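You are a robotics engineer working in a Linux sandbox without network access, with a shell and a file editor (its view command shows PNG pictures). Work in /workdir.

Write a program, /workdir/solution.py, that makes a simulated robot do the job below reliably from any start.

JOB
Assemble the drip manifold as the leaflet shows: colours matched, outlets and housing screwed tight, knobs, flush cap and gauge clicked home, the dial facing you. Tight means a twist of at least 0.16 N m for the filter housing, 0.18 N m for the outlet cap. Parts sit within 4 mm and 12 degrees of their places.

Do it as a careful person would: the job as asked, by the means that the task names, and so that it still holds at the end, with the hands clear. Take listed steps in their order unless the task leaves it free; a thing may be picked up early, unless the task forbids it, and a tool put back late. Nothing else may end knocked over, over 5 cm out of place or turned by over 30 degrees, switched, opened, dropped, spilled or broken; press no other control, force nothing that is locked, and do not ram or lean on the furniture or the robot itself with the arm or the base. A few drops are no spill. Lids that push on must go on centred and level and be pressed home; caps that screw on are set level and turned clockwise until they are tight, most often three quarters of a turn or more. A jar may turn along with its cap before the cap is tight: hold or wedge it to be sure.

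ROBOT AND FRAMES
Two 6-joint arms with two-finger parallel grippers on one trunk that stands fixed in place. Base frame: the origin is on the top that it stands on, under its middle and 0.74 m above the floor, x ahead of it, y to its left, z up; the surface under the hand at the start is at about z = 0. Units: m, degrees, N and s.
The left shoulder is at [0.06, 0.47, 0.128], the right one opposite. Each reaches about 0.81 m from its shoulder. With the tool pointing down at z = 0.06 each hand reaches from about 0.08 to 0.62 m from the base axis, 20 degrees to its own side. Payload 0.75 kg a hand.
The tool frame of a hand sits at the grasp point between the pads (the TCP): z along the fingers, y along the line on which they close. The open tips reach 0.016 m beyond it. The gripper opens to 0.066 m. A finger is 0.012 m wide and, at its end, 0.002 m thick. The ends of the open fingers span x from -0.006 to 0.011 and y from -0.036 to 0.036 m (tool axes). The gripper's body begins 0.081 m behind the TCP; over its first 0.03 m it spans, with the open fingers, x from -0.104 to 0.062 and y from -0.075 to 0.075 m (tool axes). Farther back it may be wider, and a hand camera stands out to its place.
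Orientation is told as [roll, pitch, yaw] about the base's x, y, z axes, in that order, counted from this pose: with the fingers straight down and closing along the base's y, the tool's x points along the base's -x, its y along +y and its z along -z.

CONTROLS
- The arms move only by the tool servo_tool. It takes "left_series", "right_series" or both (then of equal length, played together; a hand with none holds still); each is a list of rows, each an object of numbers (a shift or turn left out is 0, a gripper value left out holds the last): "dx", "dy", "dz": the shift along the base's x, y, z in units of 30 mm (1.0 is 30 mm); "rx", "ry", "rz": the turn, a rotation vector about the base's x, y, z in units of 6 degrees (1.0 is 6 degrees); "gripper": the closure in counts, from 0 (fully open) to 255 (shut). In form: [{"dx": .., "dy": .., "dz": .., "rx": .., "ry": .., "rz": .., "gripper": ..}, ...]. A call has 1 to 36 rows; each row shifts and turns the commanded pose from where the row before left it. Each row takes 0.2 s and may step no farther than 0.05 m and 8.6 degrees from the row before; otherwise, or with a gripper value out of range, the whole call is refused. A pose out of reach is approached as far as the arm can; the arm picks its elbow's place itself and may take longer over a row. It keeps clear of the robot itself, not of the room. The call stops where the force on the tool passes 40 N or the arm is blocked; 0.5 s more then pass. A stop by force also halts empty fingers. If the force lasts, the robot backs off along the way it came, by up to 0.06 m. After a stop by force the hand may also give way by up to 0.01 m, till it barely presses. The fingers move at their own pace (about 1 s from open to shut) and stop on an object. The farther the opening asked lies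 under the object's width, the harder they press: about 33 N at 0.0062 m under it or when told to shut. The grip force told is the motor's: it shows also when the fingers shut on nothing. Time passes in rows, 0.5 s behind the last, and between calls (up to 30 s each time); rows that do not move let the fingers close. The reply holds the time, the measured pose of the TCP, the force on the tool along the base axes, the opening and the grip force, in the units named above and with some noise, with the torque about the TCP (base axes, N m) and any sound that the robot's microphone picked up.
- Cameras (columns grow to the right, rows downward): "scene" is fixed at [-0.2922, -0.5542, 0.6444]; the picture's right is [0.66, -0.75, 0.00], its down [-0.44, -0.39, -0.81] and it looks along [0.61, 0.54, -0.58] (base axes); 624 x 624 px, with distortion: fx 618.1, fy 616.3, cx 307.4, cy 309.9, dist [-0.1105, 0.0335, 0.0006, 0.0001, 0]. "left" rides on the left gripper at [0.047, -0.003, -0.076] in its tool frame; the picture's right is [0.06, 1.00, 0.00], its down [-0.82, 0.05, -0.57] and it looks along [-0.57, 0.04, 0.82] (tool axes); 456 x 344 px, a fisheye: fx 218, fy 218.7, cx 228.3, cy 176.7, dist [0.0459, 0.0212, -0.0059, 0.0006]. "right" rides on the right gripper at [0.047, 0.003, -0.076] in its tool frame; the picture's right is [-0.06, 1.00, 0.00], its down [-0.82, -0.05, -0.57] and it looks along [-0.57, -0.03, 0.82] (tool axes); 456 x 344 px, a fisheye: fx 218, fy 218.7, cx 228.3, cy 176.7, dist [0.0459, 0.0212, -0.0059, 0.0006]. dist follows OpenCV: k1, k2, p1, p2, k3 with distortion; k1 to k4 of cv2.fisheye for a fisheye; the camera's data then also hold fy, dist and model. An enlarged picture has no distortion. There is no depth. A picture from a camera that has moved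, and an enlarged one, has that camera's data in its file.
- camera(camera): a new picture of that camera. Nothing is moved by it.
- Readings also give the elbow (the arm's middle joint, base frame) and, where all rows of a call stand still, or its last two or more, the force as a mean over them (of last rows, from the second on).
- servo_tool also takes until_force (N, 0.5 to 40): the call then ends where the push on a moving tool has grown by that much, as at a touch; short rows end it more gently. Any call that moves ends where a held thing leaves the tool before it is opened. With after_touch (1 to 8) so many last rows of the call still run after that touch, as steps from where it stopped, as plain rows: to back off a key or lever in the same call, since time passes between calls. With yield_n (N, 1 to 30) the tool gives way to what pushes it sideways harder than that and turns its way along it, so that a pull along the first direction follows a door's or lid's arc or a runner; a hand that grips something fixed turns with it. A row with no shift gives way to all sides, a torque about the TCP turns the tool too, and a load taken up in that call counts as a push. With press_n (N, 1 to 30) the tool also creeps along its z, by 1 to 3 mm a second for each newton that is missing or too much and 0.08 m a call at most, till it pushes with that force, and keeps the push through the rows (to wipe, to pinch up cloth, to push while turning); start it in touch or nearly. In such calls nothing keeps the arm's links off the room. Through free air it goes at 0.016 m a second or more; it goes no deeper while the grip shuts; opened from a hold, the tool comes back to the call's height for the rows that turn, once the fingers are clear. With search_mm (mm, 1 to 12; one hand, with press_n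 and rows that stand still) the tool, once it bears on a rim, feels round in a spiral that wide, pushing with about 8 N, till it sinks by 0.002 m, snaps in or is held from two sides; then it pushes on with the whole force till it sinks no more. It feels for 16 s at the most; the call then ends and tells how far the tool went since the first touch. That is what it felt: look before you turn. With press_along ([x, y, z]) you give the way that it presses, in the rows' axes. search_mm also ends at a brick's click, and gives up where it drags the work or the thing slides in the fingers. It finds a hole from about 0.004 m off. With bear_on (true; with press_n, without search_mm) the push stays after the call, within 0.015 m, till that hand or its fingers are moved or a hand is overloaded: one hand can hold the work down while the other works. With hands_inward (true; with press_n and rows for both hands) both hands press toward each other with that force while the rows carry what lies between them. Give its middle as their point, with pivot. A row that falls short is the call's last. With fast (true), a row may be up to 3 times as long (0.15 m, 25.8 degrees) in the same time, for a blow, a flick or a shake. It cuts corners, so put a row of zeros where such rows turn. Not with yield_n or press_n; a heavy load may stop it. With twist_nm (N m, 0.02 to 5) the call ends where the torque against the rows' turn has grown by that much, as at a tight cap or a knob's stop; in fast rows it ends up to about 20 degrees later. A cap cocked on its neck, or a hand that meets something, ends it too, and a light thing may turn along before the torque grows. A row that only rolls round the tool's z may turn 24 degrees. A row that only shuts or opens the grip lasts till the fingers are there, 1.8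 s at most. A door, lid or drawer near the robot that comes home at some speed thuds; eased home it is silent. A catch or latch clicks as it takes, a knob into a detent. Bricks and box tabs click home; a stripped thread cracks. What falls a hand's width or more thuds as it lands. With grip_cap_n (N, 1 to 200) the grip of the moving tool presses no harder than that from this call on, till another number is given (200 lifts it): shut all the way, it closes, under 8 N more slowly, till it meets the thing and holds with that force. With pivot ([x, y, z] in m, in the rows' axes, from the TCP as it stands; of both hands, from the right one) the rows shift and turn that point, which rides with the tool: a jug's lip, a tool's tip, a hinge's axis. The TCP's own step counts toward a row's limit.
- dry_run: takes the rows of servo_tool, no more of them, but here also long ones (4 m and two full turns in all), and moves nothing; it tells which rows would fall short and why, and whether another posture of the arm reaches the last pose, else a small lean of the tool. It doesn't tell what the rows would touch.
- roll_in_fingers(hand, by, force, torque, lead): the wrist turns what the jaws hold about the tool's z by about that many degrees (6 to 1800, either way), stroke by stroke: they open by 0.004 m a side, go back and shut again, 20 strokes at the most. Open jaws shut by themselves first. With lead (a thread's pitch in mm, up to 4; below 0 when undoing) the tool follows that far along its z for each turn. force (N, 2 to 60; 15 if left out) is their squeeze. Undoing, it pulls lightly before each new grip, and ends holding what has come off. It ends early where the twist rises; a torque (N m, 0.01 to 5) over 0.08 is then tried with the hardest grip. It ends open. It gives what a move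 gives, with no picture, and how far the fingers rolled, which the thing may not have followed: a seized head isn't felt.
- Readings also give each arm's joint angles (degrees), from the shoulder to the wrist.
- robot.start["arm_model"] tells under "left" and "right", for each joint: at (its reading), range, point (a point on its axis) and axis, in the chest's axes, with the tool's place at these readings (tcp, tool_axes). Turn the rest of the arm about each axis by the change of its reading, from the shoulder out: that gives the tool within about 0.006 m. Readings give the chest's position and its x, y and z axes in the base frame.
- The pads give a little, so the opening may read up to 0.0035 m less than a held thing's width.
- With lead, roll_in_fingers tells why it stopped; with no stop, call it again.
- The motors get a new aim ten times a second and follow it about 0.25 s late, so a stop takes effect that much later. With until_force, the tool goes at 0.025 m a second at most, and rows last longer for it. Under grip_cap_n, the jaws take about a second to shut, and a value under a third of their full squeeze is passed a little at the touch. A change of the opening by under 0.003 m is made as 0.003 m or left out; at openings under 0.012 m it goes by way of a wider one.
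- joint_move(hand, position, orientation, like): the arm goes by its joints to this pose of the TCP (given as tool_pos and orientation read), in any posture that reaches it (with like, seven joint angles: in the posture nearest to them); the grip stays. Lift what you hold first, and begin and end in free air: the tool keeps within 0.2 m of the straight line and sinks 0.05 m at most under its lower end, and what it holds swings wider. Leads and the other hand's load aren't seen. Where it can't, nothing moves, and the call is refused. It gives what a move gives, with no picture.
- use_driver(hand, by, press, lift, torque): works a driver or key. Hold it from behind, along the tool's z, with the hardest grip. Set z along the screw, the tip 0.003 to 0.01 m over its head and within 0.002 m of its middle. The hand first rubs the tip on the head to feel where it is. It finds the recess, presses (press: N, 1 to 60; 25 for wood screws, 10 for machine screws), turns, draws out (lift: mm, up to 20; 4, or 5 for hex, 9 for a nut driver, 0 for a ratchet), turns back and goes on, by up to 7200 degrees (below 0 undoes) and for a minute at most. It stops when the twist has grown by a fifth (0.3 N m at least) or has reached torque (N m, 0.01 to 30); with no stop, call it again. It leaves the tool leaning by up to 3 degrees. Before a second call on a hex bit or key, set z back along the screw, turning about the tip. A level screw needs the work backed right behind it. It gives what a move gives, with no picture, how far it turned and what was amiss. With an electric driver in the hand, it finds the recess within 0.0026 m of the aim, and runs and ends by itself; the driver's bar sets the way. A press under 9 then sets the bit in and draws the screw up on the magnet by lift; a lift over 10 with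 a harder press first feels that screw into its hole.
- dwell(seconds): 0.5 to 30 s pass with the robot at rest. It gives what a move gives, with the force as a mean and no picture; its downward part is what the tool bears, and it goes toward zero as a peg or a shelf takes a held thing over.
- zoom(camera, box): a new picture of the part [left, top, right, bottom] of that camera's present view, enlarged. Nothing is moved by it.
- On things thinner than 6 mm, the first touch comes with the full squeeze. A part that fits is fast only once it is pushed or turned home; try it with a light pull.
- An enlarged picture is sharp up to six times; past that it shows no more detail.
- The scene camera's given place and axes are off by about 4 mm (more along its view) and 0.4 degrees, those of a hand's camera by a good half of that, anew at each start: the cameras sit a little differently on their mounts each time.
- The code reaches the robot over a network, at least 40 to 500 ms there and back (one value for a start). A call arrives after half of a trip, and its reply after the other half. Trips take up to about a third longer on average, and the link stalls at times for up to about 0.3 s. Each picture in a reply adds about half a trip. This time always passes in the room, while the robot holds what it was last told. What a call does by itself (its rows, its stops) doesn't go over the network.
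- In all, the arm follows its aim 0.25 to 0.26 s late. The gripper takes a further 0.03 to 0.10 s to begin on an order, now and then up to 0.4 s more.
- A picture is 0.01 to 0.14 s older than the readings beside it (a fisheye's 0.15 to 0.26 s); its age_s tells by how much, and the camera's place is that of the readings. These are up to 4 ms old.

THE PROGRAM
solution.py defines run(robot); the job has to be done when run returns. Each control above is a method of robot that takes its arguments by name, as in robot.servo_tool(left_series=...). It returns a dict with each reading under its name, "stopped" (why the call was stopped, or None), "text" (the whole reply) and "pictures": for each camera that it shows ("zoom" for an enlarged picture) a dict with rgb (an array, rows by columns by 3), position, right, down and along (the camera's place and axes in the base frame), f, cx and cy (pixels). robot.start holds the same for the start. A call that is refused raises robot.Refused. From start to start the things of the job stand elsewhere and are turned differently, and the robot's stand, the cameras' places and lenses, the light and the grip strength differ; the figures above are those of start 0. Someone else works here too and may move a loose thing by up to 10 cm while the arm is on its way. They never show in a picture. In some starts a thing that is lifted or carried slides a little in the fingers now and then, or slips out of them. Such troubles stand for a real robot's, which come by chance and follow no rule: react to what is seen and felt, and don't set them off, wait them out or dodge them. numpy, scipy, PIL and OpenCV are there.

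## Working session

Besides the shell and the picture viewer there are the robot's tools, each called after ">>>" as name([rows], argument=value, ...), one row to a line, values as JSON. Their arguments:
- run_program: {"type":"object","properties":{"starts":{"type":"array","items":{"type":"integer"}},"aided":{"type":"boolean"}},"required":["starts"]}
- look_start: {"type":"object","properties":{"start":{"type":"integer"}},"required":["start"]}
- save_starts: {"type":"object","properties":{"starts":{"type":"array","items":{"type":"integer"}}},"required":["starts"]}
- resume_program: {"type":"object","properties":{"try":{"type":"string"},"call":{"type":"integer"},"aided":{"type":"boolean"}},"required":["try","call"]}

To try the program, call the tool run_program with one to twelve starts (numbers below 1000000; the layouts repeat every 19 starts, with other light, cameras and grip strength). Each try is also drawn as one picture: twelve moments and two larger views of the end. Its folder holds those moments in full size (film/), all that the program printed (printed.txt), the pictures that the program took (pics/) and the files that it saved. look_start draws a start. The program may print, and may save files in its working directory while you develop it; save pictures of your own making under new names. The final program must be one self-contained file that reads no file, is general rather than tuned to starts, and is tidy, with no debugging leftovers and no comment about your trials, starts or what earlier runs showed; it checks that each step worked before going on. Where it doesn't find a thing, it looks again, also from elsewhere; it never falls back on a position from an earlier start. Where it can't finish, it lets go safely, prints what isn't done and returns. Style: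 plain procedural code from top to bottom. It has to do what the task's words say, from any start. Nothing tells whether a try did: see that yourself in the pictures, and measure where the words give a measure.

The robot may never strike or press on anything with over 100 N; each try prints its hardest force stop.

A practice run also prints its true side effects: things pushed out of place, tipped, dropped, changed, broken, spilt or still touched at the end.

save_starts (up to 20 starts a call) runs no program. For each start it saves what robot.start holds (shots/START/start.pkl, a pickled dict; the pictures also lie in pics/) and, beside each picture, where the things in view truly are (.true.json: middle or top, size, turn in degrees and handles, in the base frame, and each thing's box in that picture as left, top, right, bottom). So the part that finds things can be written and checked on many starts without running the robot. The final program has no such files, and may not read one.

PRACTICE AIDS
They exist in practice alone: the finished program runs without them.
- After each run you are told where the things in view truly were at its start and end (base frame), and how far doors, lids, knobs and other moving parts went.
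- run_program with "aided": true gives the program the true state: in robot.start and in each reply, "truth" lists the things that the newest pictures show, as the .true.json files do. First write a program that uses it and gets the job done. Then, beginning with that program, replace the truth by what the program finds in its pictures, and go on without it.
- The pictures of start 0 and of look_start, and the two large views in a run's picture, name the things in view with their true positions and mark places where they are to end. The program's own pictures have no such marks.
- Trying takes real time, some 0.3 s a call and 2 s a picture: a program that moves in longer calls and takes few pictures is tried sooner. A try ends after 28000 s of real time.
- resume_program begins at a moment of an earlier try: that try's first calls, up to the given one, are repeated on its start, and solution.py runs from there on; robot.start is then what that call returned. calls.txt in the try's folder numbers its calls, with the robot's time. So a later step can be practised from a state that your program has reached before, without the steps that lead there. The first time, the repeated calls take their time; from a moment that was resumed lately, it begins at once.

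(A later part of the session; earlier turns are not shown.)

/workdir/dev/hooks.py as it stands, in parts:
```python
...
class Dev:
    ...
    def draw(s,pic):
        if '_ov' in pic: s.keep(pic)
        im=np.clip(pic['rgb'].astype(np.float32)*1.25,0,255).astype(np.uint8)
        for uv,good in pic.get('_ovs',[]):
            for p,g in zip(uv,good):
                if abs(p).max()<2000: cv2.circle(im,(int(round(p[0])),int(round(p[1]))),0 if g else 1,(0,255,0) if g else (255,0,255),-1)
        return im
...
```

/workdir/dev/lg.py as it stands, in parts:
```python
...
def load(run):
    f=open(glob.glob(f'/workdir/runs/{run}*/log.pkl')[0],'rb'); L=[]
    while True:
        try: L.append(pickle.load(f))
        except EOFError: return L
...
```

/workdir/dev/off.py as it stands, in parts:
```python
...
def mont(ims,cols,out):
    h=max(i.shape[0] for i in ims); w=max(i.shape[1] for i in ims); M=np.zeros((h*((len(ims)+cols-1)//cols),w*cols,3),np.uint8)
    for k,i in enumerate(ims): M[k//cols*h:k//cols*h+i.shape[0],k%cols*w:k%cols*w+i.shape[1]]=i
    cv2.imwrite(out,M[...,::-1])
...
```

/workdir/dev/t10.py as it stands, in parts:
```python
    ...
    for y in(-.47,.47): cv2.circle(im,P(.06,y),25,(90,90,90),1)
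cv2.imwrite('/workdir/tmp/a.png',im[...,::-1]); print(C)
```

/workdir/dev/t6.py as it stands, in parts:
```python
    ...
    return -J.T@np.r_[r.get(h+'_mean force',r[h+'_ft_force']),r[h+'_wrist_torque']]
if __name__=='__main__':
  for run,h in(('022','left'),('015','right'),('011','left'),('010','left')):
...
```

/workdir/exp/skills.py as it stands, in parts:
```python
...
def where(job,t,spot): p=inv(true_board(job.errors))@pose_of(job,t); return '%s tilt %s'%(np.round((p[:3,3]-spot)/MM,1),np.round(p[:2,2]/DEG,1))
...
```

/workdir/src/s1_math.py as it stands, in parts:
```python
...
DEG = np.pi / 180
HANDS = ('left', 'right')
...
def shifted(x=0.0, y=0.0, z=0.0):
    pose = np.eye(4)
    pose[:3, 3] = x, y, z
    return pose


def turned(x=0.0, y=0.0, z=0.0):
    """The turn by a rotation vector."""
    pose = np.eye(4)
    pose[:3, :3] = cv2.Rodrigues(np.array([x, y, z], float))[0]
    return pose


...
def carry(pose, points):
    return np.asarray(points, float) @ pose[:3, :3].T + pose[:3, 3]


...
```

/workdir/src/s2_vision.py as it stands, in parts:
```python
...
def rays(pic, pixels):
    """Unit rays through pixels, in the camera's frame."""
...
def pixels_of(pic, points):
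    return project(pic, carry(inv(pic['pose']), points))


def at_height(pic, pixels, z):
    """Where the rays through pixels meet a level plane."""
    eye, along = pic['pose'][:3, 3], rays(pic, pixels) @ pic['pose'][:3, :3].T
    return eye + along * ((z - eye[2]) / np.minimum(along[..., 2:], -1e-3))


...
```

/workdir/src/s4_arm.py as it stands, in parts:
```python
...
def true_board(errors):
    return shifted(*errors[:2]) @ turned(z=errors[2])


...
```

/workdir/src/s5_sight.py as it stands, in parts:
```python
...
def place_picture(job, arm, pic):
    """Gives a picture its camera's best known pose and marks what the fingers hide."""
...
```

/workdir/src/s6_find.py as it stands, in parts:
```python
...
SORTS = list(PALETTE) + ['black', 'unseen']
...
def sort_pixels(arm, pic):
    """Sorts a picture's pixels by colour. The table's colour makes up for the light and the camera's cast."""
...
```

>>> run_program(starts=[0,1,2,3,4,5,7,8,10,12])

```text
start 0: the program ran to its end; ended at 68 s after 38 calls; force stops 0; side effects: none; picture: runs/027_start0/film.png
truly, at the start (base frame, m): drip manifold middle [0.393, -0.001, 0.039], turned -90.0 degrees; filter screen middle [0.238, 0.164, 0.029], turned 63.0 degrees; flow insert middle [0.109, -0.04, 0.013], turned -79.0 degrees; line marker middle [0.321, -0.298, 0.056], turned -89.0 degrees; flow insert middle [0.256, 0.053, 0.013], turned 61.0 degrees; line marker middle [0.413, -0.297, 0.056], turned -89.0 degrees; flow insert middle [0.17, -0.149, 0.013], turned 24.0 degrees; line marker middle [0.275, -0.299, 0.056], turned -89.0 degrees; flow insert middle [0.155, 0.226, 0.013], turned -161.0 degrees; line marker middle [0.367, -0.298, 0.056], turned -89.0 degrees; filter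 housing middle [0.459, 0.347, 0.025], turned -21.0 degrees; pressure gauge middle [0.264, 0.279, 0.01], turned -160.0 degrees; outlet cap middle [0.267, 0.444, 0.021], turned -105.0 degrees; valve knob middle [0.214, 0.109, 0.008], turned -3.0 degrees; outlet cap middle [0.357, 0.376, 0.021], turned -61.0 degrees; valve knob middle [0.3, -0.387, 0.008], turned 165.0 degrees
truly, at the end (base frame, m): drip manifold middle [0.393, -0.001, 0.039], turned -90.0 degrees; filter screen middle [0.238, 0.164, 0.029], turned 63.0 degrees; flow insert middle [0.109, -0.04, 0.013], turned -79.0 degrees; line marker middle [0.321, -0.298, 0.056], turned -89.0 degrees; flow insert middle [0.256, 0.053, 0.013], turned 61.0 degrees; line marker middle [0.413, -0.297, 0.056], turned -89.0 degrees; flow insert middle [0.17, -0.149, 0.013], turned 24.0 degrees; line marker middle [0.275, -0.299, 0.056], turned -89.0 degrees; flow insert middle [0.155, 0.226, 0.013], turned -161.0 degrees; line marker middle [0.367, -0.298, 0.056], turned -89.0 degrees; filter housing middle [0.459, 0.347, 0.025], turned -21.0 degrees; flush cap middle [0.087, 0.297, 0.008], turned -177.0 degrees; pressure gauge middle [0.264, 0.279, 0.01], turned -160.0 degrees; outlet cap middle [0.267, 0.444, 0.021], turned -105.0 degrees; valve knob middle [0.214, 0.109, 0.008], turned -3.0 degrees; outlet cap middle [0.357, 0.376, 0.021], turned -61.0 degrees

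start 1: the program ran to its end; ended at 60 s after 38 calls; force stops 0; side effects: none; picture: runs/027_start1/film.png
truly, at the start (base frame, m): drip manifold middle [0.409, -0.049, 0.039], turned -93.0 degrees; filter screen middle [0.19, 0.264, 0.029], turned 37.0 degrees; flow insert middle [0.41, 0.24, 0.013], turned -82.0 degrees; line marker middle [0.395, -0.376, 0.056], turned -104.0 degrees; flow insert middle [0.499, 0.397, 0.013], turned -147.0 degrees; line marker middle [0.485, -0.399, 0.056], turned -104.0 degrees; flow insert middle [0.171, 0.059, 0.013], turned 87.0 degrees; line marker middle [0.351, -0.365, 0.056], turned -104.0 degrees; flow insert middle [0.263, 0.103, 0.013], turned 46.0 degrees; line marker middle [0.44, -0.388, 0.056], turned -104.0 degrees; filter housing middle [0.318, 0.359, 0.025], turned -170.0 degrees; flush cap middle [0.564, 0.234, 0.008], turned 78.0 degrees; pressure gauge middle [0.537, 0.303, 0.01], turned -56.0 degrees; outlet cap middle [0.153, 0.16, 0.021], turned -104.0 degrees; valve knob middle [0.259, -0.151, 0.008], turned -165.0 degrees; outlet cap middle [0.28, 0.045, 0.021], turned 65.0 degrees
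truly, at the end (base frame, m): drip manifold middle [0.409, -0.049, 0.039], turned -93.0 degrees; filter screen middle [0.19, 0.264, 0.029], turned 37.0 degrees; flow insert middle [0.41, 0.24, 0.013], turned -82.0 degrees; line marker middle [0.395, -0.376, 0.056], turned -104.0 degrees; flow insert middle [0.499, 0.397, 0.013], turned -147.0 degrees; line marker middle [0.485, -0.399, 0.056], turned -104.0 degrees; flow insert middle [0.171, 0.059, 0.013], turned 87.0 degrees; line marker middle [0.351, -0.365, 0.056], turned -104.0 degrees; flow insert middle [0.263, 0.103, 0.013], turned 46.0 degrees; line marker middle [0.44, -0.388, 0.056], turned -104.0 degrees; filter housing middle [0.318, 0.359, 0.025], turned -170.0 degrees; flush cap middle [0.564, 0.234, 0.008], turned 78.0 degrees; pressure gauge middle [0.537, 0.303, 0.01], turned -56.0 degrees; outlet cap middle [0.153, 0.16, 0.021], turned -104.0 degrees; valve knob middle [0.259, -0.151, 0.008], turned -165.0 degrees; outlet cap middle [0.28, 0.045, 0.021], turned 65.0 degrees

start 2: the program ran to its end; ended at 65 s after 38 calls; force stops 0; side effects: none; picture: runs/027_start2/film.png
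truly, at the start (base frame, m): drip manifold middle [0.434, -0.014, 0.039], turned -90.0 degrees; filter screen middle [0.308, -0.065, 0.029], turned -157.0 degrees; flow insert middle [0.287, -0.129, 0.013], turned -168.0 degrees; line marker middle [0.361, -0.35, 0.056], turned -96.0 degrees; flow insert middle [0.324, 0.037, 0.013], turned 118.0 degrees; line marker middle [0.452, -0.36, 0.056], turned -96.0 degrees; flow insert middle [0.128, -0.27, 0.013], turned 140.0 degrees; line marker middle [0.315, -0.345, 0.056], turned -96.0 degrees; flow insert middle [0.205, 0.251, 0.013], turned 134.0 degrees; line marker middle [0.407, -0.355, 0.056], turned -96.0 degrees; filter housing middle [0.509, 0.29, 0.025], turned 113.0 degrees; flush cap middle [0.105, 0.323, 0.008], turned -23.0 degrees; pressure gauge middle [0.217, 0.107, 0.01], turned 139.0 degrees; outlet cap middle [0.248, 0.358, 0.021], turned 163.0 degrees; valve knob middle [0.413, -0.479, 0.008], turned 91.0 degrees; outlet cap middle [0.124, 0.194, 0.021], turned -140.0 degrees
truly, at the end (base frame, m): drip manifold middle [0.434, -0.014, 0.039], turned -90.0 degrees; filter screen middle [0.308, -0.065, 0.029], turned -157.0 degrees; flow insert middle [0.287, -0.129, 0.013], turned -168.0 degrees; line marker middle [0.361, -0.35, 0.056], turned -96.0 degrees; flow insert middle [0.324, 0.037, 0.013], turned 118.0 degrees; line marker middle [0.452, -0.36, 0.056], turned -96.0 degrees; flow insert middle [0.128, -0.27, 0.013], turned 140.0 degrees; line marker middle [0.315, -0.345, 0.056], turned -96.0 degrees; flow insert middle [0.205, 0.251, 0.013], turned 134.0 degrees; line marker middle [0.407, -0.355, 0.056], turned -96.0 degrees; filter housing middle [0.509, 0.29, 0.025],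 turned 113.0 degrees; flush cap middle [0.105, 0.323, 0.008], turned -23.0 degrees; pressure gauge middle [0.217, 0.107, 0.01], turned 139.0 degrees; outlet cap middle [0.248, 0.358, 0.021], turned 163.0 degrees; valve knob middle [0.413, -0.479, 0.008], turned 91.0 degrees; outlet cap middle [0.124, 0.194, 0.021], turned -140.0 degrees

start 3: the program ran to its end; ended at 70 s after 38 calls; force stops 0; side effects: none; picture: runs/027_start3/film.png
truly, at the start (base frame, m): drip manifold middle [0.416, 0.012, 0.039], turned -91.0 degrees; filter screen middle [0.196, 0.237, 0.029], turned 50.0 degrees; flow insert middle [0.301, -0.093, 0.013], turned -123.0 degrees; line marker middle [0.289, -0.354, 0.056], turned -86.0 degrees; flow insert middle [0.363, 0.294, 0.013], turned -71.0 degrees; line marker middle [0.381, -0.347, 0.056], turned -86.0 degrees; flow insert middle [0.306, -0.03, 0.013], turned -68.0 degrees; line marker middle [0.243, -0.357, 0.056], turned -86.0 degrees; flow insert middle [0.239, -0.251, 0.013], turned 1.0 degrees; line marker middle [0.335, -0.351, 0.056], turned -86.0 degrees; filter housing middle [0.443, 0.295, 0.025], turned -140.0 degrees; flush cap middle [0.535, 0.312, 0.008], turned 105.0 degrees; pressure gauge middle [0.182, -0.175, 0.01], turned 156.0 degrees; outlet cap middle [0.089, 0.3, 0.021], turned -8.0 degrees; valve knob middle [0.193, -0.077, 0.008], turned 14.0 degrees; outlet cap middle [0.282, 0.298, 0.021], turned -127.0 degrees
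truly, at the end (base frame, m): drip manifold middle [0.416, 0.012, 0.039], turned -91.0 degrees; filter screen middle [0.196, 0.237, 0.029], turned 50.0 degrees; flow insert middle [0.301, -0.093, 0.013], turned -123.0 degrees; flow insert middle [0.363, 0.294, 0.013], turned -71.0 degrees; line marker middle [0.381, -0.347, 0.056], turned -86.0 degrees; flow insert middle [0.306, -0.03, 0.013], turned -68.0 degrees; line marker middle [0.243, -0.357, 0.056], turned -86.0 degrees; flow insert middle [0.239, -0.251, 0.013], turned 1.0 degrees; line marker middle [0.335, -0.351, 0.056], turned -86.0 degrees; filter housing middle [0.443, 0.295, 0.025], turned -140.0 degrees; flush cap middle [0.535, 0.312, 0.008], turned 105.0 degrees; pressure gauge middle [0.182, -0.175, 0.01], turned 156.0 degrees; outlet cap middle [0.089, 0.3, 0.021], turned -8.0 degrees; valve knob middle [0.193, -0.077, 0.008], turned 14.0 degrees; outlet cap middle [0.282, 0.298, 0.021], turned -127.0 degrees; valve knob middle [0.21, -0.011, 0.008], turned 151.0 degrees

start 4: the program ran to its end; ended at 57 s after 38 calls; force stops 0; side effects: none; picture: runs/027_start4/film.png
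truly, at the start (base frame, m): drip manifold middle [0.434, -0.014, 0.039], turned -90.0 degrees; filter screen middle [0.472, 0.343, 0.029], turned 84.0 degrees; flow insert middle [0.361, 0.244, 0.013], turned 173.0 degrees; line marker middle [0.369, -0.366, 0.056], turned -103.0 degrees; flow insert middle [0.238, -0.027, 0.013], turned -17.0 degrees; line marker middle [0.458, -0.386, 0.056], turned -103.0 degrees; flow insert middle [0.321, -0.23, 0.013], turned 59.0 degrees; line marker middle [0.324, -0.356, 0.056], turned -103.0 degrees; flow insert middle [0.074, 0.057, 0.013], turned -135.0 degrees; line marker middle [0.414, -0.376, 0.056], turned -103.0 degrees; filter housing middle [0.359, 0.35, 0.025], turned -20.0 degrees; flush cap middle [0.499, 0.249, 0.008], turned -115.0 degrees; pressure gauge middle [0.192, 0.283, 0.01], turned 55.0 degrees; outlet cap middle [0.298, 0.07, 0.021], turned -132.0 degrees; valve knob middle [0.286, -0.001, 0.008], turned 25.0 degrees; outlet cap middle [0.234, 0.034, 0.021], turned -86.0 degrees
truly, at the end (base frame, m): drip manifold middle [0.434, -0.014, 0.039], turned -90.0 degrees; filter screen middle [0.472, 0.343, 0.029], turned 84.0 degrees; flow insert middle [0.361, 0.244, 0.013], turned 173.0 degrees; line marker middle [0.369, -0.366, 0.056], turned -103.0 degrees; flow insert middle [0.238, -0.027, 0.013], turned -17.0 degrees; line marker middle [0.458, -0.386, 0.056], turned -103.0 degrees; flow insert middle [0.321, -0.23, 0.013], turned 59.0 degrees; line marker middle [0.324, -0.356, 0.056], turned -103.0 degrees; flow insert middle [0.074, 0.057, 0.013], turned -135.0 degrees; line marker middle [0.414, -0.376, 0.056], turned -103.0 degrees; filter housing middle [0.359, 0.35, 0.025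], turned -20.0 degrees; flush cap middle [0.499, 0.249, 0.008], turned -115.0 degrees; pressure gauge middle [0.192, 0.283, 0.01], turned 55.0 degrees; outlet cap middle [0.298, 0.07, 0.021], turned -132.0 degrees; valve knob middle [0.286, -0.001, 0.008], turned 25.0 degrees; outlet cap middle [0.234, 0.034, 0.021], turned -86.0 degrees

start 5: the program ran to its end; ended at 68 s after 38 calls; force stops 0; side effects: none; picture: runs/027_start5/film.png
truly, at the start (base frame, m): drip manifold middle [0.42, 0.056, 0.039], turned -90.0 degrees; filter screen middle [0.28, 0.416, 0.029], turned -112.0 degrees; flow insert middle [0.163, 0.155, 0.013], turned 13.0 degrees; line marker middle [0.397, -0.309, 0.056], turned -111.0 degrees; flow insert middle [0.501, 0.329, 0.013], turned 45.0 degrees; line marker middle [0.483, -0.342, 0.056], turned -111.0 degrees; flow insert middle [0.229, -0.098, 0.013], turned -66.0 degrees; line marker middle [0.354, -0.293, 0.056], turned -111.0 degrees; flow insert middle [0.143, -0.111, 0.013], turned 54.0 degrees; line marker middle [0.44, -0.326, 0.056], turned -111.0 degrees; filter housing middle [0.158, 0.245, 0.025], turned 65.0 degrees; flush cap middle [0.296, 0.026, 0.008], turned 126.0 degrees; pressure gauge middle [0.231, 0.284, 0.01], turned -79.0 degrees; outlet cap middle [0.356, 0.345, 0.021], turned 131.0 degrees; valve knob middle [0.23, -0.014, 0.008], turned 74.0 degrees; outlet cap middle [0.066, 0.309, 0.021], turned -115.0 degrees
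truly, at the end (base frame, m): drip manifold middle [0.42, 0.056, 0.039], turned -90.0 degrees; filter screen middle [0.28, 0.416, 0.029], turned -112.0 degrees; flow insert middle [0.163, 0.155, 0.013], turned 13.0 degrees; line marker middle [0.397, -0.309, 0.056], turned -111.0 degrees; flow insert middle [0.501, 0.329, 0.013], turned 45.0 degrees; line marker middle [0.483, -0.342, 0.056], turned -111.0 degrees; flow insert middle [0.229, -0.098, 0.013], turned -66.0 degrees; line marker middle [0.354, -0.293, 0.056], turned -111.0 degrees; flow insert middle [0.143, -0.111, 0.013], turned 54.0 degrees; line marker middle [0.44, -0.326, 0.056], turned -111.0 degrees; filter housing middle [0.158, 0.245, 0.025], turned 65.0 degrees; flush cap middle [0.296, 0.026, 0.008], turned 126.0 degrees; pressure gauge middle [0.231, 0.284, 0.01], turned -79.0 degrees; outlet cap middle [0.356, 0.345, 0.021], turned 131.0 degrees; valve knob middle [0.23, -0.014, 0.008], turned 74.0 degrees; outlet cap middle [0.066, 0.309, 0.021], turned -115.0 degrees

start 7: the program ran to its end; ended at 65 s after 38 calls; force stops 0; side effects: none; picture: runs/027_start7/film.png
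truly, at the start (base frame, m): drip manifold middle [0.434, -0.014, 0.039], turned -90.0 degrees; filter screen middle [0.433, 0.259, 0.029], turned 43.0 degrees; flow insert middle [0.189, -0.095, 0.013], turned -48.0 degrees; line marker middle [0.434, -0.386, 0.056], turned -101.0 degrees; flow insert middle [0.104, 0.31, 0.013], turned 169.0 degrees; line marker middle [0.524, -0.404, 0.056], turned -101.0 degrees; flow insert middle [0.402, -0.305, 0.013], turned -126.0 degrees; line marker middle [0.389, -0.378, 0.056], turned -101.0 degrees; flow insert middle [0.153, 0.027, 0.013], turned 80.0 degrees; line marker middle [0.479, -0.395, 0.056], turned -101.0 degrees; filter housing middle [0.248, 0.334, 0.025], turned -75.0 degrees; flush cap middle [0.449, 0.447, 0.008], turned 74.0 degrees; pressure gauge middle [0.259, 0.108, 0.01], turned -169.0 degrees; outlet cap middle [0.117, 0.131, 0.021], turned -99.0 degrees; valve knob middle [0.501, -0.297, 0.008], turned -11.0 degrees; outlet cap middle [0.118, -0.122, 0.021], turned -155.0 degrees
truly, at the end (base frame, m): drip manifold middle [0.434, -0.014, 0.039], turned -90.0 degrees; filter screen middle [0.433, 0.259, 0.029], turned 43.0 degrees; flow insert middle [0.189, -0.095, 0.013], turned -48.0 degrees; line marker middle [0.434, -0.386, 0.056], turned -101.0 degrees; flow insert middle [0.104, 0.31, 0.013], turned 169.0 degrees; line marker middle [0.524, -0.404, 0.056], turned -101.0 degrees; flow insert middle [0.402, -0.305, 0.013], turned -126.0 degrees; line marker middle [0.389, -0.378, 0.056], turned -101.0 degrees; flow insert middle [0.153, 0.027, 0.013], turned 80.0 degrees; line marker middle [0.479, -0.395, 0.056], turned -101.0 degrees; filter housing middle [0.248, 0.334,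 0.025], turned -75.0 degrees; flush cap middle [0.449, 0.447, 0.008], turned 74.0 degrees; pressure gauge middle [0.259, 0.108, 0.01], turned -169.0 degrees; outlet cap middle [0.117, 0.131, 0.021], turned -99.0 degrees; valve knob middle [0.501, -0.297, 0.008], turned -11.0 degrees; outlet cap middle [0.118, -0.122, 0.021], turned -155.0 degrees

start 8: the program ran to its end; ended at 68 s after 38 calls; force stops 0; side effects: none; picture: runs/027_start8/film.png
truly, at the start (base frame, m): drip manifold middle [0.367, 0.038, 0.039], turned -90.0 degrees; filter screen middle [0.217, 0.165, 0.029], turned -34.0 degrees; flow insert middle [0.117, 0.172, 0.013], turned 124.0 degrees; line marker middle [0.308, -0.231, 0.056], turned -86.0 degrees; flow insert middle [0.249, 0.45, 0.013], turned 170.0 degrees; line marker middle [0.4, -0.225, 0.056], turned -86.0 degrees; flow insert middle [0.103, 0.121, 0.013], turned 106.0 degrees; line marker middle [0.262, -0.234, 0.056], turned -86.0 degrees; flow insert middle [0.088, 0.293, 0.013], turned -70.0 degrees; line marker middle [0.354, -0.228, 0.056], turned -86.0 degrees; filter housing middle [0.456, 0.335, 0.025], turned -97.0 degrees; flush cap middle [0.17, 0.373, 0.008], turned -43.0 degrees; pressure gauge middle [0.001, 0.166, 0.01], turned -13.0 degrees; outlet cap middle [0.246, 0.075, 0.021], turned 43.0 degrees; valve knob middle [0.099, 0.073, 0.008], turned -90.0 degrees; outlet cap middle [0.353, 0.349, 0.021], turned 149.0 degrees
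truly, at the end (base frame, m): drip manifold middle [0.367, 0.038, 0.039], turned -90.0 degrees; filter screen middle [0.217, 0.165, 0.029], turned -34.0 degrees; flow insert middle [0.117, 0.172, 0.013], turned 124.0 degrees; line marker middle [0.308, -0.231, 0.056], turned -86.0 degrees; flow insert middle [0.249, 0.45, 0.013], turned 170.0 degrees; line marker middle [0.4, -0.225, 0.056], turned -86.0 degrees; flow insert middle [0.103, 0.121, 0.013], turned 106.0 degrees; line marker middle [0.262, -0.234, 0.056], turned -86.0 degrees; flow insert middle [0.088, 0.293, 0.013], turned -70.0 degrees; line marker middle [0.354, -0.228, 0.056], turned -86.0 degrees; filter housing middle [0.456, 0.335, 0.025], turned -97.0 degrees; flush cap middle [0.17, 0.373, 0.008], turned -43.0 degrees; pressure gauge middle [0.001, 0.166, 0.01], turned -13.0 degrees; outlet cap middle [0.246, 0.075, 0.021], turned 43.0 degrees; valve knob middle [0.099, 0.073, 0.008], turned -90.0 degrees; outlet cap middle [0.353, 0.349, 0.021], turned 149.0 degrees

start 10: the program ran to its end; ended at 71 s after 38 calls; force stops 0; side effects: none; picture: runs/027_start10/film.png
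truly, at the start (base frame, m): drip manifold middle [0.434, -0.014, 0.039], turned -90.0 degrees; filter screen middle [0.199, -0.008, 0.029], turned -178.0 degrees; flow insert middle [0.331, 0.021, 0.013], turned 107.0 degrees; line marker middle [0.313, -0.349, 0.056], turned -69.0 degrees; flow insert middle [0.11, 0.198, 0.013], turned -81.0 degrees; line marker middle [0.399, -0.316, 0.056], turned -69.0 degrees; flow insert middle [0.213, 0.107, 0.013], turned 13.0 degrees; line marker middle [0.27, -0.366, 0.056], turned -69.0 degrees; flow insert middle [0.243, 0.031, 0.013], turned 105.0 degrees; line marker middle [0.356, -0.333, 0.056], turned -69.0 degrees; filter housing middle [0.368, 0.37, 0.025], turned -126.0 degrees; flush cap middle [0.312, 0.275, 0.008], turned 179.0 degrees; pressure gauge middle [0.114, 0.073, 0.01], turned 25.0 degrees; outlet cap middle [0.101, -0.085, 0.021], turned 154.0 degrees; valve knob middle [0.191, -0.14, 0.008], turned 54.0 degrees; outlet cap middle [0.32, -0.244, 0.021], turned 121.0 degrees
truly, at the end (base frame, m): drip manifold middle [0.434, -0.014, 0.039], turned -90.0 degrees; filter screen middle [0.199, -0.008, 0.029], turned -178.0 degrees; flow insert middle [0.331, 0.021, 0.013], turned 107.0 degrees; line marker middle [0.313, -0.349, 0.056], turned -69.0 degrees; flow insert middle [0.11, 0.198, 0.013], turned -81.0 degrees; line marker middle [0.399, -0.316, 0.056], turned -69.0 degrees; flow insert middle [0.213, 0.107, 0.013], turned 13.0 degrees; line marker middle [0.27, -0.366, 0.056], turned -69.0 degrees; flow insert middle [0.243, 0.031, 0.013], turned 105.0 degrees; line marker middle [0.356, -0.333, 0.056], turned -69.0 degrees; filter housing middle [0.368, 0.37, 0.025], turned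 -126.0 degrees; pressure gauge middle [0.114, 0.073, 0.01], turned 25.0 degrees; outlet cap middle [0.101, -0.085, 0.021], turned 154.0 degrees; valve knob middle [0.191, -0.14, 0.008], turned 54.0 degrees; outlet cap middle [0.32, -0.244, 0.021], turned 121.0 degrees; valve knob middle [0.185, -0.225, 0.008], turned -57.0 degrees

start 12: the program ran to its end; ended at 62 s after 38 calls; force stops 0; side effects: none; picture: runs/027_start12/film.png
truly, at the start (base frame, m): drip manifold middle [0.433, -0.082, 0.039], turned -88.0 degrees; filter screen middle [0.496, 0.231, 0.029], turned -94.0 degrees; flow insert middle [0.229, -0.081, 0.013], turned -128.0 degrees; line marker middle [0.308, -0.367, 0.056], turned -99.0 degrees; flow insert middle [0.082, 0.15, 0.013], turned -79.0 degrees; line marker middle [0.399, -0.381, 0.056], turned -99.0 degrees; flow insert middle [0.192, -0.333, 0.013], turned -92.0 degrees; line marker middle [0.262, -0.36, 0.056], turned -99.0 degrees; flow insert middle [0.319, -0.235, 0.013], turned -129.0 degrees; line marker middle [0.353, -0.374, 0.056], turned -99.0 degrees; filter housing middle [0.241, 0.047, 0.025], turned 84.0 degrees; flush cap middle [0.321, 0.096, 0.008], turned -62.0 degrees; pressure gauge middle [0.278, 0.342, 0.01], turned 67.0 degrees; outlet cap middle [0.297, -0.033, 0.021], turned -109.0 degrees; valve knob middle [0.141, -0.194, 0.008], turned -177.0 degrees; outlet cap middle [0.147, 0.173, 0.021], turned 96.0 degrees
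truly, at the end (base frame, m): drip manifold middle [0.433, -0.082, 0.039], turned -88.0 degrees; filter screen middle [0.496, 0.231, 0.029], turned -94.0 degrees; flow insert middle [0.229, -0.081, 0.013], turned -128.0 degrees; line marker middle [0.308, -0.367, 0.056], turned -99.0 degrees; flow insert middle [0.082, 0.15, 0.013], turned -79.0 degrees; line marker middle [0.399, -0.381, 0.056], turned -99.0 degrees; flow insert middle [0.192, -0.333, 0.013], turned -92.0 degrees; flow insert middle [0.319, -0.235, 0.013], turned -129.0 degrees; line marker middle [0.353, -0.374, 0.056], turned -99.0 degrees; filter housing middle [0.241, 0.047, 0.025], turned 84.0 degrees; flush cap middle [0.321, 0.096, 0.008], turned -62.0 degrees; outlet cap middle [0.297, -0.033, 0.021], turned -109.0 degrees; valve knob middle [0.141, -0.194, 0.008], turned -177.0 degrees; outlet cap middle [0.147, 0.173, 0.021], turned 96.0 degrees; valve knob middle [0.218, -0.156, 0.008], turned -95.0 degrees; outlet cap middle [0.123, -0.006, 0.021], turned 68.0 degrees
```

```bash
cd /workdir; for d in runs/027*; do echo $d $(grep -c board $d/dev.txt) $(grep board $d/dev.txt | awk '{printf "%s/%s ", $5,$8}') $(grep CHECK $d/dev.txt); done
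```

```text
runs/027_start0 8 0.92/1.24 0.84/1.22 0.87/1.38 0.91/0.49 0.94/1.69 0.90/1.09 0.89/1.45 0.94/0.34 #38 CHECKPOINT surveyed t 119 cpu 1
runs/027_start1 8 0.86/1.65 0.91/2.01 0.87/1.25 0.91/1.38 0.91/2.34 0.91/1.04 0.90/0.66 0.94/1.02 #38 CHECKPOINT surveyed t 96 cpu 1
runs/027_start10 8 0.88/1.17 0.84/1.04 0.79/1.24 0.85/0.39 0.93/1.08 0.92/1.89 0.90/1.26 0.93/0.77 #38 CHECKPOINT surveyed t 125 cpu 1
runs/027_start12 8 0.88/1.19 0.87/1.49 0.82/0.62 0.90/0.64 0.88/0.87 0.90/1.37 0.88/0.86 0.87/0.74 #38 CHECKPOINT surveyed t 95 cpu 1
runs/027_start2 8 0.87/1.33 0.85/1.06 0.82/1.01 0.88/0.35 0.91/1.82 0.92/0.86 0.84/0.81 0.92/0.76 #38 CHECKPOINT surveyed t 124 cpu 1
runs/027_start3 8 0.90/2.97 0.88/1.88 0.83/2.10 0.86/1.17 0.92/2.71 0.94/1.35 0.93/1.75 0.96/1.00 #38 CHECKPOINT surveyed t 132 cpu 1
runs/027_start4 8 0.86/1.35 0.90/0.77 0.85/0.70 0.89/0.96 0.89/1.36 0.93/1.66 0.84/0.97 0.93/0.79 #38 CHECKPOINT surveyed t 110 cpu 1
runs/027_start5 8 0.91/0.92 0.86/1.00 0.87/0.80 0.92/0.76 0.91/1.06 0.92/0.93 0.90/1.03 0.95/1.00 #38 CHECKPOINT surveyed t 128 cpu 1
runs/027_start7 8 0.84/0.72 0.84/1.31 0.77/0.79 0.84/0.48 0.94/1.76 0.92/1.07 0.84/1.07 0.93/0.69 #38 CHECKPOINT surveyed t 118 cpu 1
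runs/027_start8 8 0.93/0.72 0.82/0.64 0.88/1.36 0.91/0.89 0.89/0.66 0.85/0.95 0.89/0.61 0.92/0.74 #38 CHECKPOINT surveyed t 135 cpu 1
```

```bash
cd /workdir && cat > dev/t12.py <<'E'
from off import *
def views(s,run='027'):
    cp=SimpleNamespace(**pickle.load(open(glob.glob(f'/workdir/runs/{run}_start{s}/cp/*.pkl')[0],'rb')))
    for f in sorted(glob.glob(f'/workdir/runs/{run}_start{s}/cases/*view.pkl')):
        d,arm,pic,kw=pickle.load(open(f,'rb')); arm=cp.arms[HANDS.index(arm.hand)]; cp.reply=d['reply']; place_picture(cp,arm,pic); yield cp,arm,pic
if __name__=='__main__':
    ims=[]
    for s in (0,12):
        V=list(views(s))
        for k in (1,3,4,6,8,13): ims.append(DEV.draw(V[k][2]))
    mont(ims,4,'/workdir/tmp/a.png')
E
cd dev && python t12.py
```

```text
(no output)
```

View /workdir/tmp/a.png

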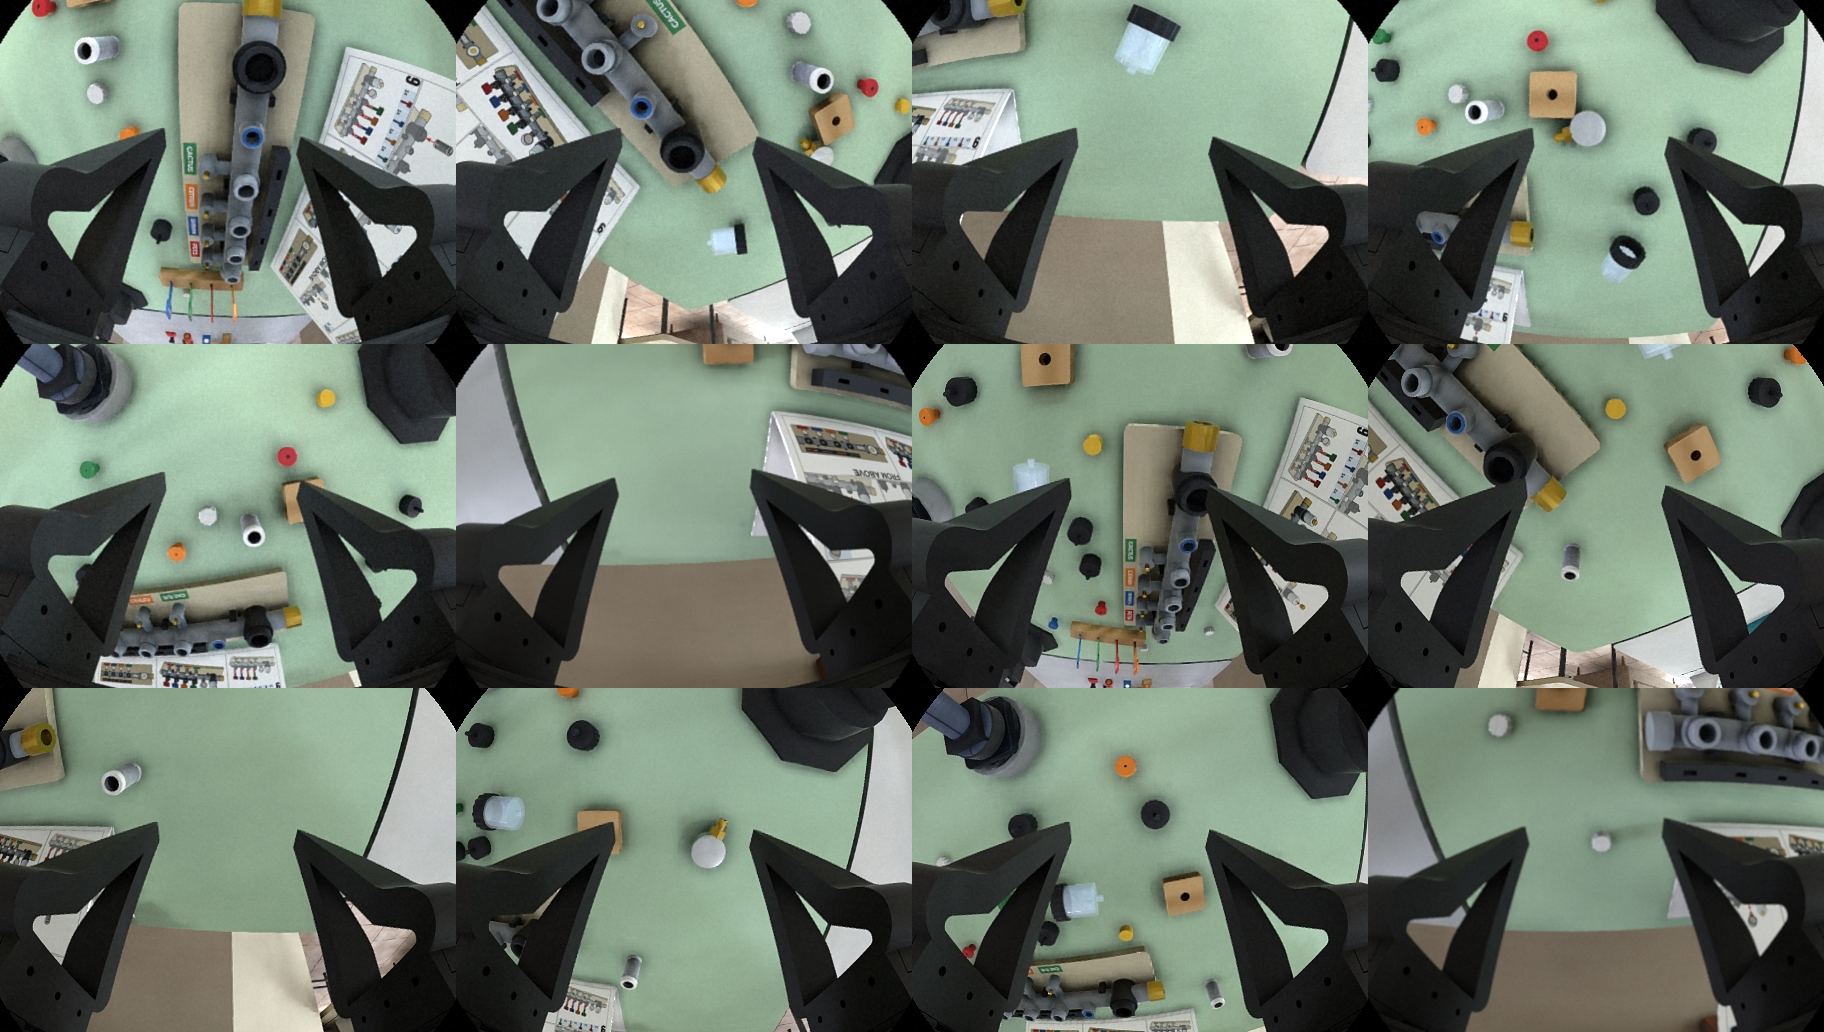

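```bash
cd /workdir/dev && cat > t13.py <<'E'
from t12 import *
from scipy.optimize import minimize
for s in (0,1,2,3,5,8,12):
    V=list(views(s)); D=[]
    for k in (0,1,3,4,9,10,12,13):
        job,arm,pic=V[k]; so=sort_pixels(arm,pic); px=np.indices(so.shape)[::-1,::4,::4].reshape(2,-1).T; f=so[px[:,1],px[:,0]]; P=at_height(pic,px,0)
        ok=np.isin(f,[SORTS.index('white'),SORTS.index('table')])&(P[:,0]>true_board(job.errors)[0,3]+.075)&((f==SORTS.index('table'))|(abs(P[:,1])<.5)&(P[:,0]<.8))
        D.append((pic['pose'][:3,3],rays(pic,px[ok])@pic['pose'][:3,:3].T,f[ok]==SORTS.index('white')))
    def cost(p):
        T=shifted(p[0]/100,p[1]/100)@turned(z=p[2]*DEG)@turned(y=p[3]*3*DEG); I=inv(T); c=0
        for e,r,w in D:
            e=carry(I,e); r=r@I[:3,:3].T; t=-e[0]/r[:,0]; Q=e+r*t[:,None]
            d=np.minimum(np.minimum(p[4]/100-abs(Q[:,1]),Q[:,2]),.3-Q[:,2]); d=np.where(t>0,d,-1); c+=(np.tanh(d/.003)*(1-2.*w)).sum()
        return c
    r=minimize(cost,[55,-3,0,8,21],method='Powell',options=dict(xtol=.02)); B=true_board(job.errors); print(s,r.x*[1,1,1,3,1],'board',B[:2,3],'rel',r.x[:2]/100-B[:2,3],job.errors[2]/DEG)
ims=[]
for s,k in ((0,8),(12,17),(8,7),(8,8)):
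    job,arm,pic=list(views(s))[k]; g=np.moveaxis(np.mgrid[.3:-.15:-.0015,.6:-.6:-.0015,0:1:1],0,-1)[:,:,0]; u,v=np.moveaxis(pixels_of(pic,g).astype(np.float32),-1,0); im=cv2.remap(pic['rgb'],u,v,1)
    for x,y,r in ((0,0,.06),(.06,.47,.11),(.06,-.47,.11)): cv2.circle(im,(int((.6-y)/.0015),int((.3-x)/.0015)),int(r/.0015),(255,0,0),1)
    ims.append(im)
mont(ims,2,'/workdir/tmp/a.png')
E
python t13.py
```

```text
0 [49.82 -3.45 -3.13 33.18 21.71] board [0.4  0.02] rel [ 0.1  -0.06] -0.4784749567401962
1 [ 55.28 -12.71   2.94  33.4   21.37] board [ 0.42 -0.03] rel [ 0.13 -0.09] -3.3915911379887382
2 [ 56.23 -11.15   0.46  33.02  21.56] board [0.44 0.01] rel [ 0.12 -0.12] 0.6539469613140798
3 [55.95 -3.88 -2.29 29.08 21.14] board [0.43 0.03] rel [ 0.13 -0.07] -1.1133154012553146
5 [56.68  2.73  4.83 24.79 21.09] board [0.43 0.08] rel [ 0.14 -0.05] 0.30253529092146436
8 [48.95 -2.54 -3.86 37.63 22.06] board [0.38 0.06] rel [ 0.11 -0.08] 0.3135891758101264
12 [57.68 -2.29 -1.14 21.32 20.96] board [ 0.45 -0.06] rel [0.13 0.04] 1.2253488108379313
```

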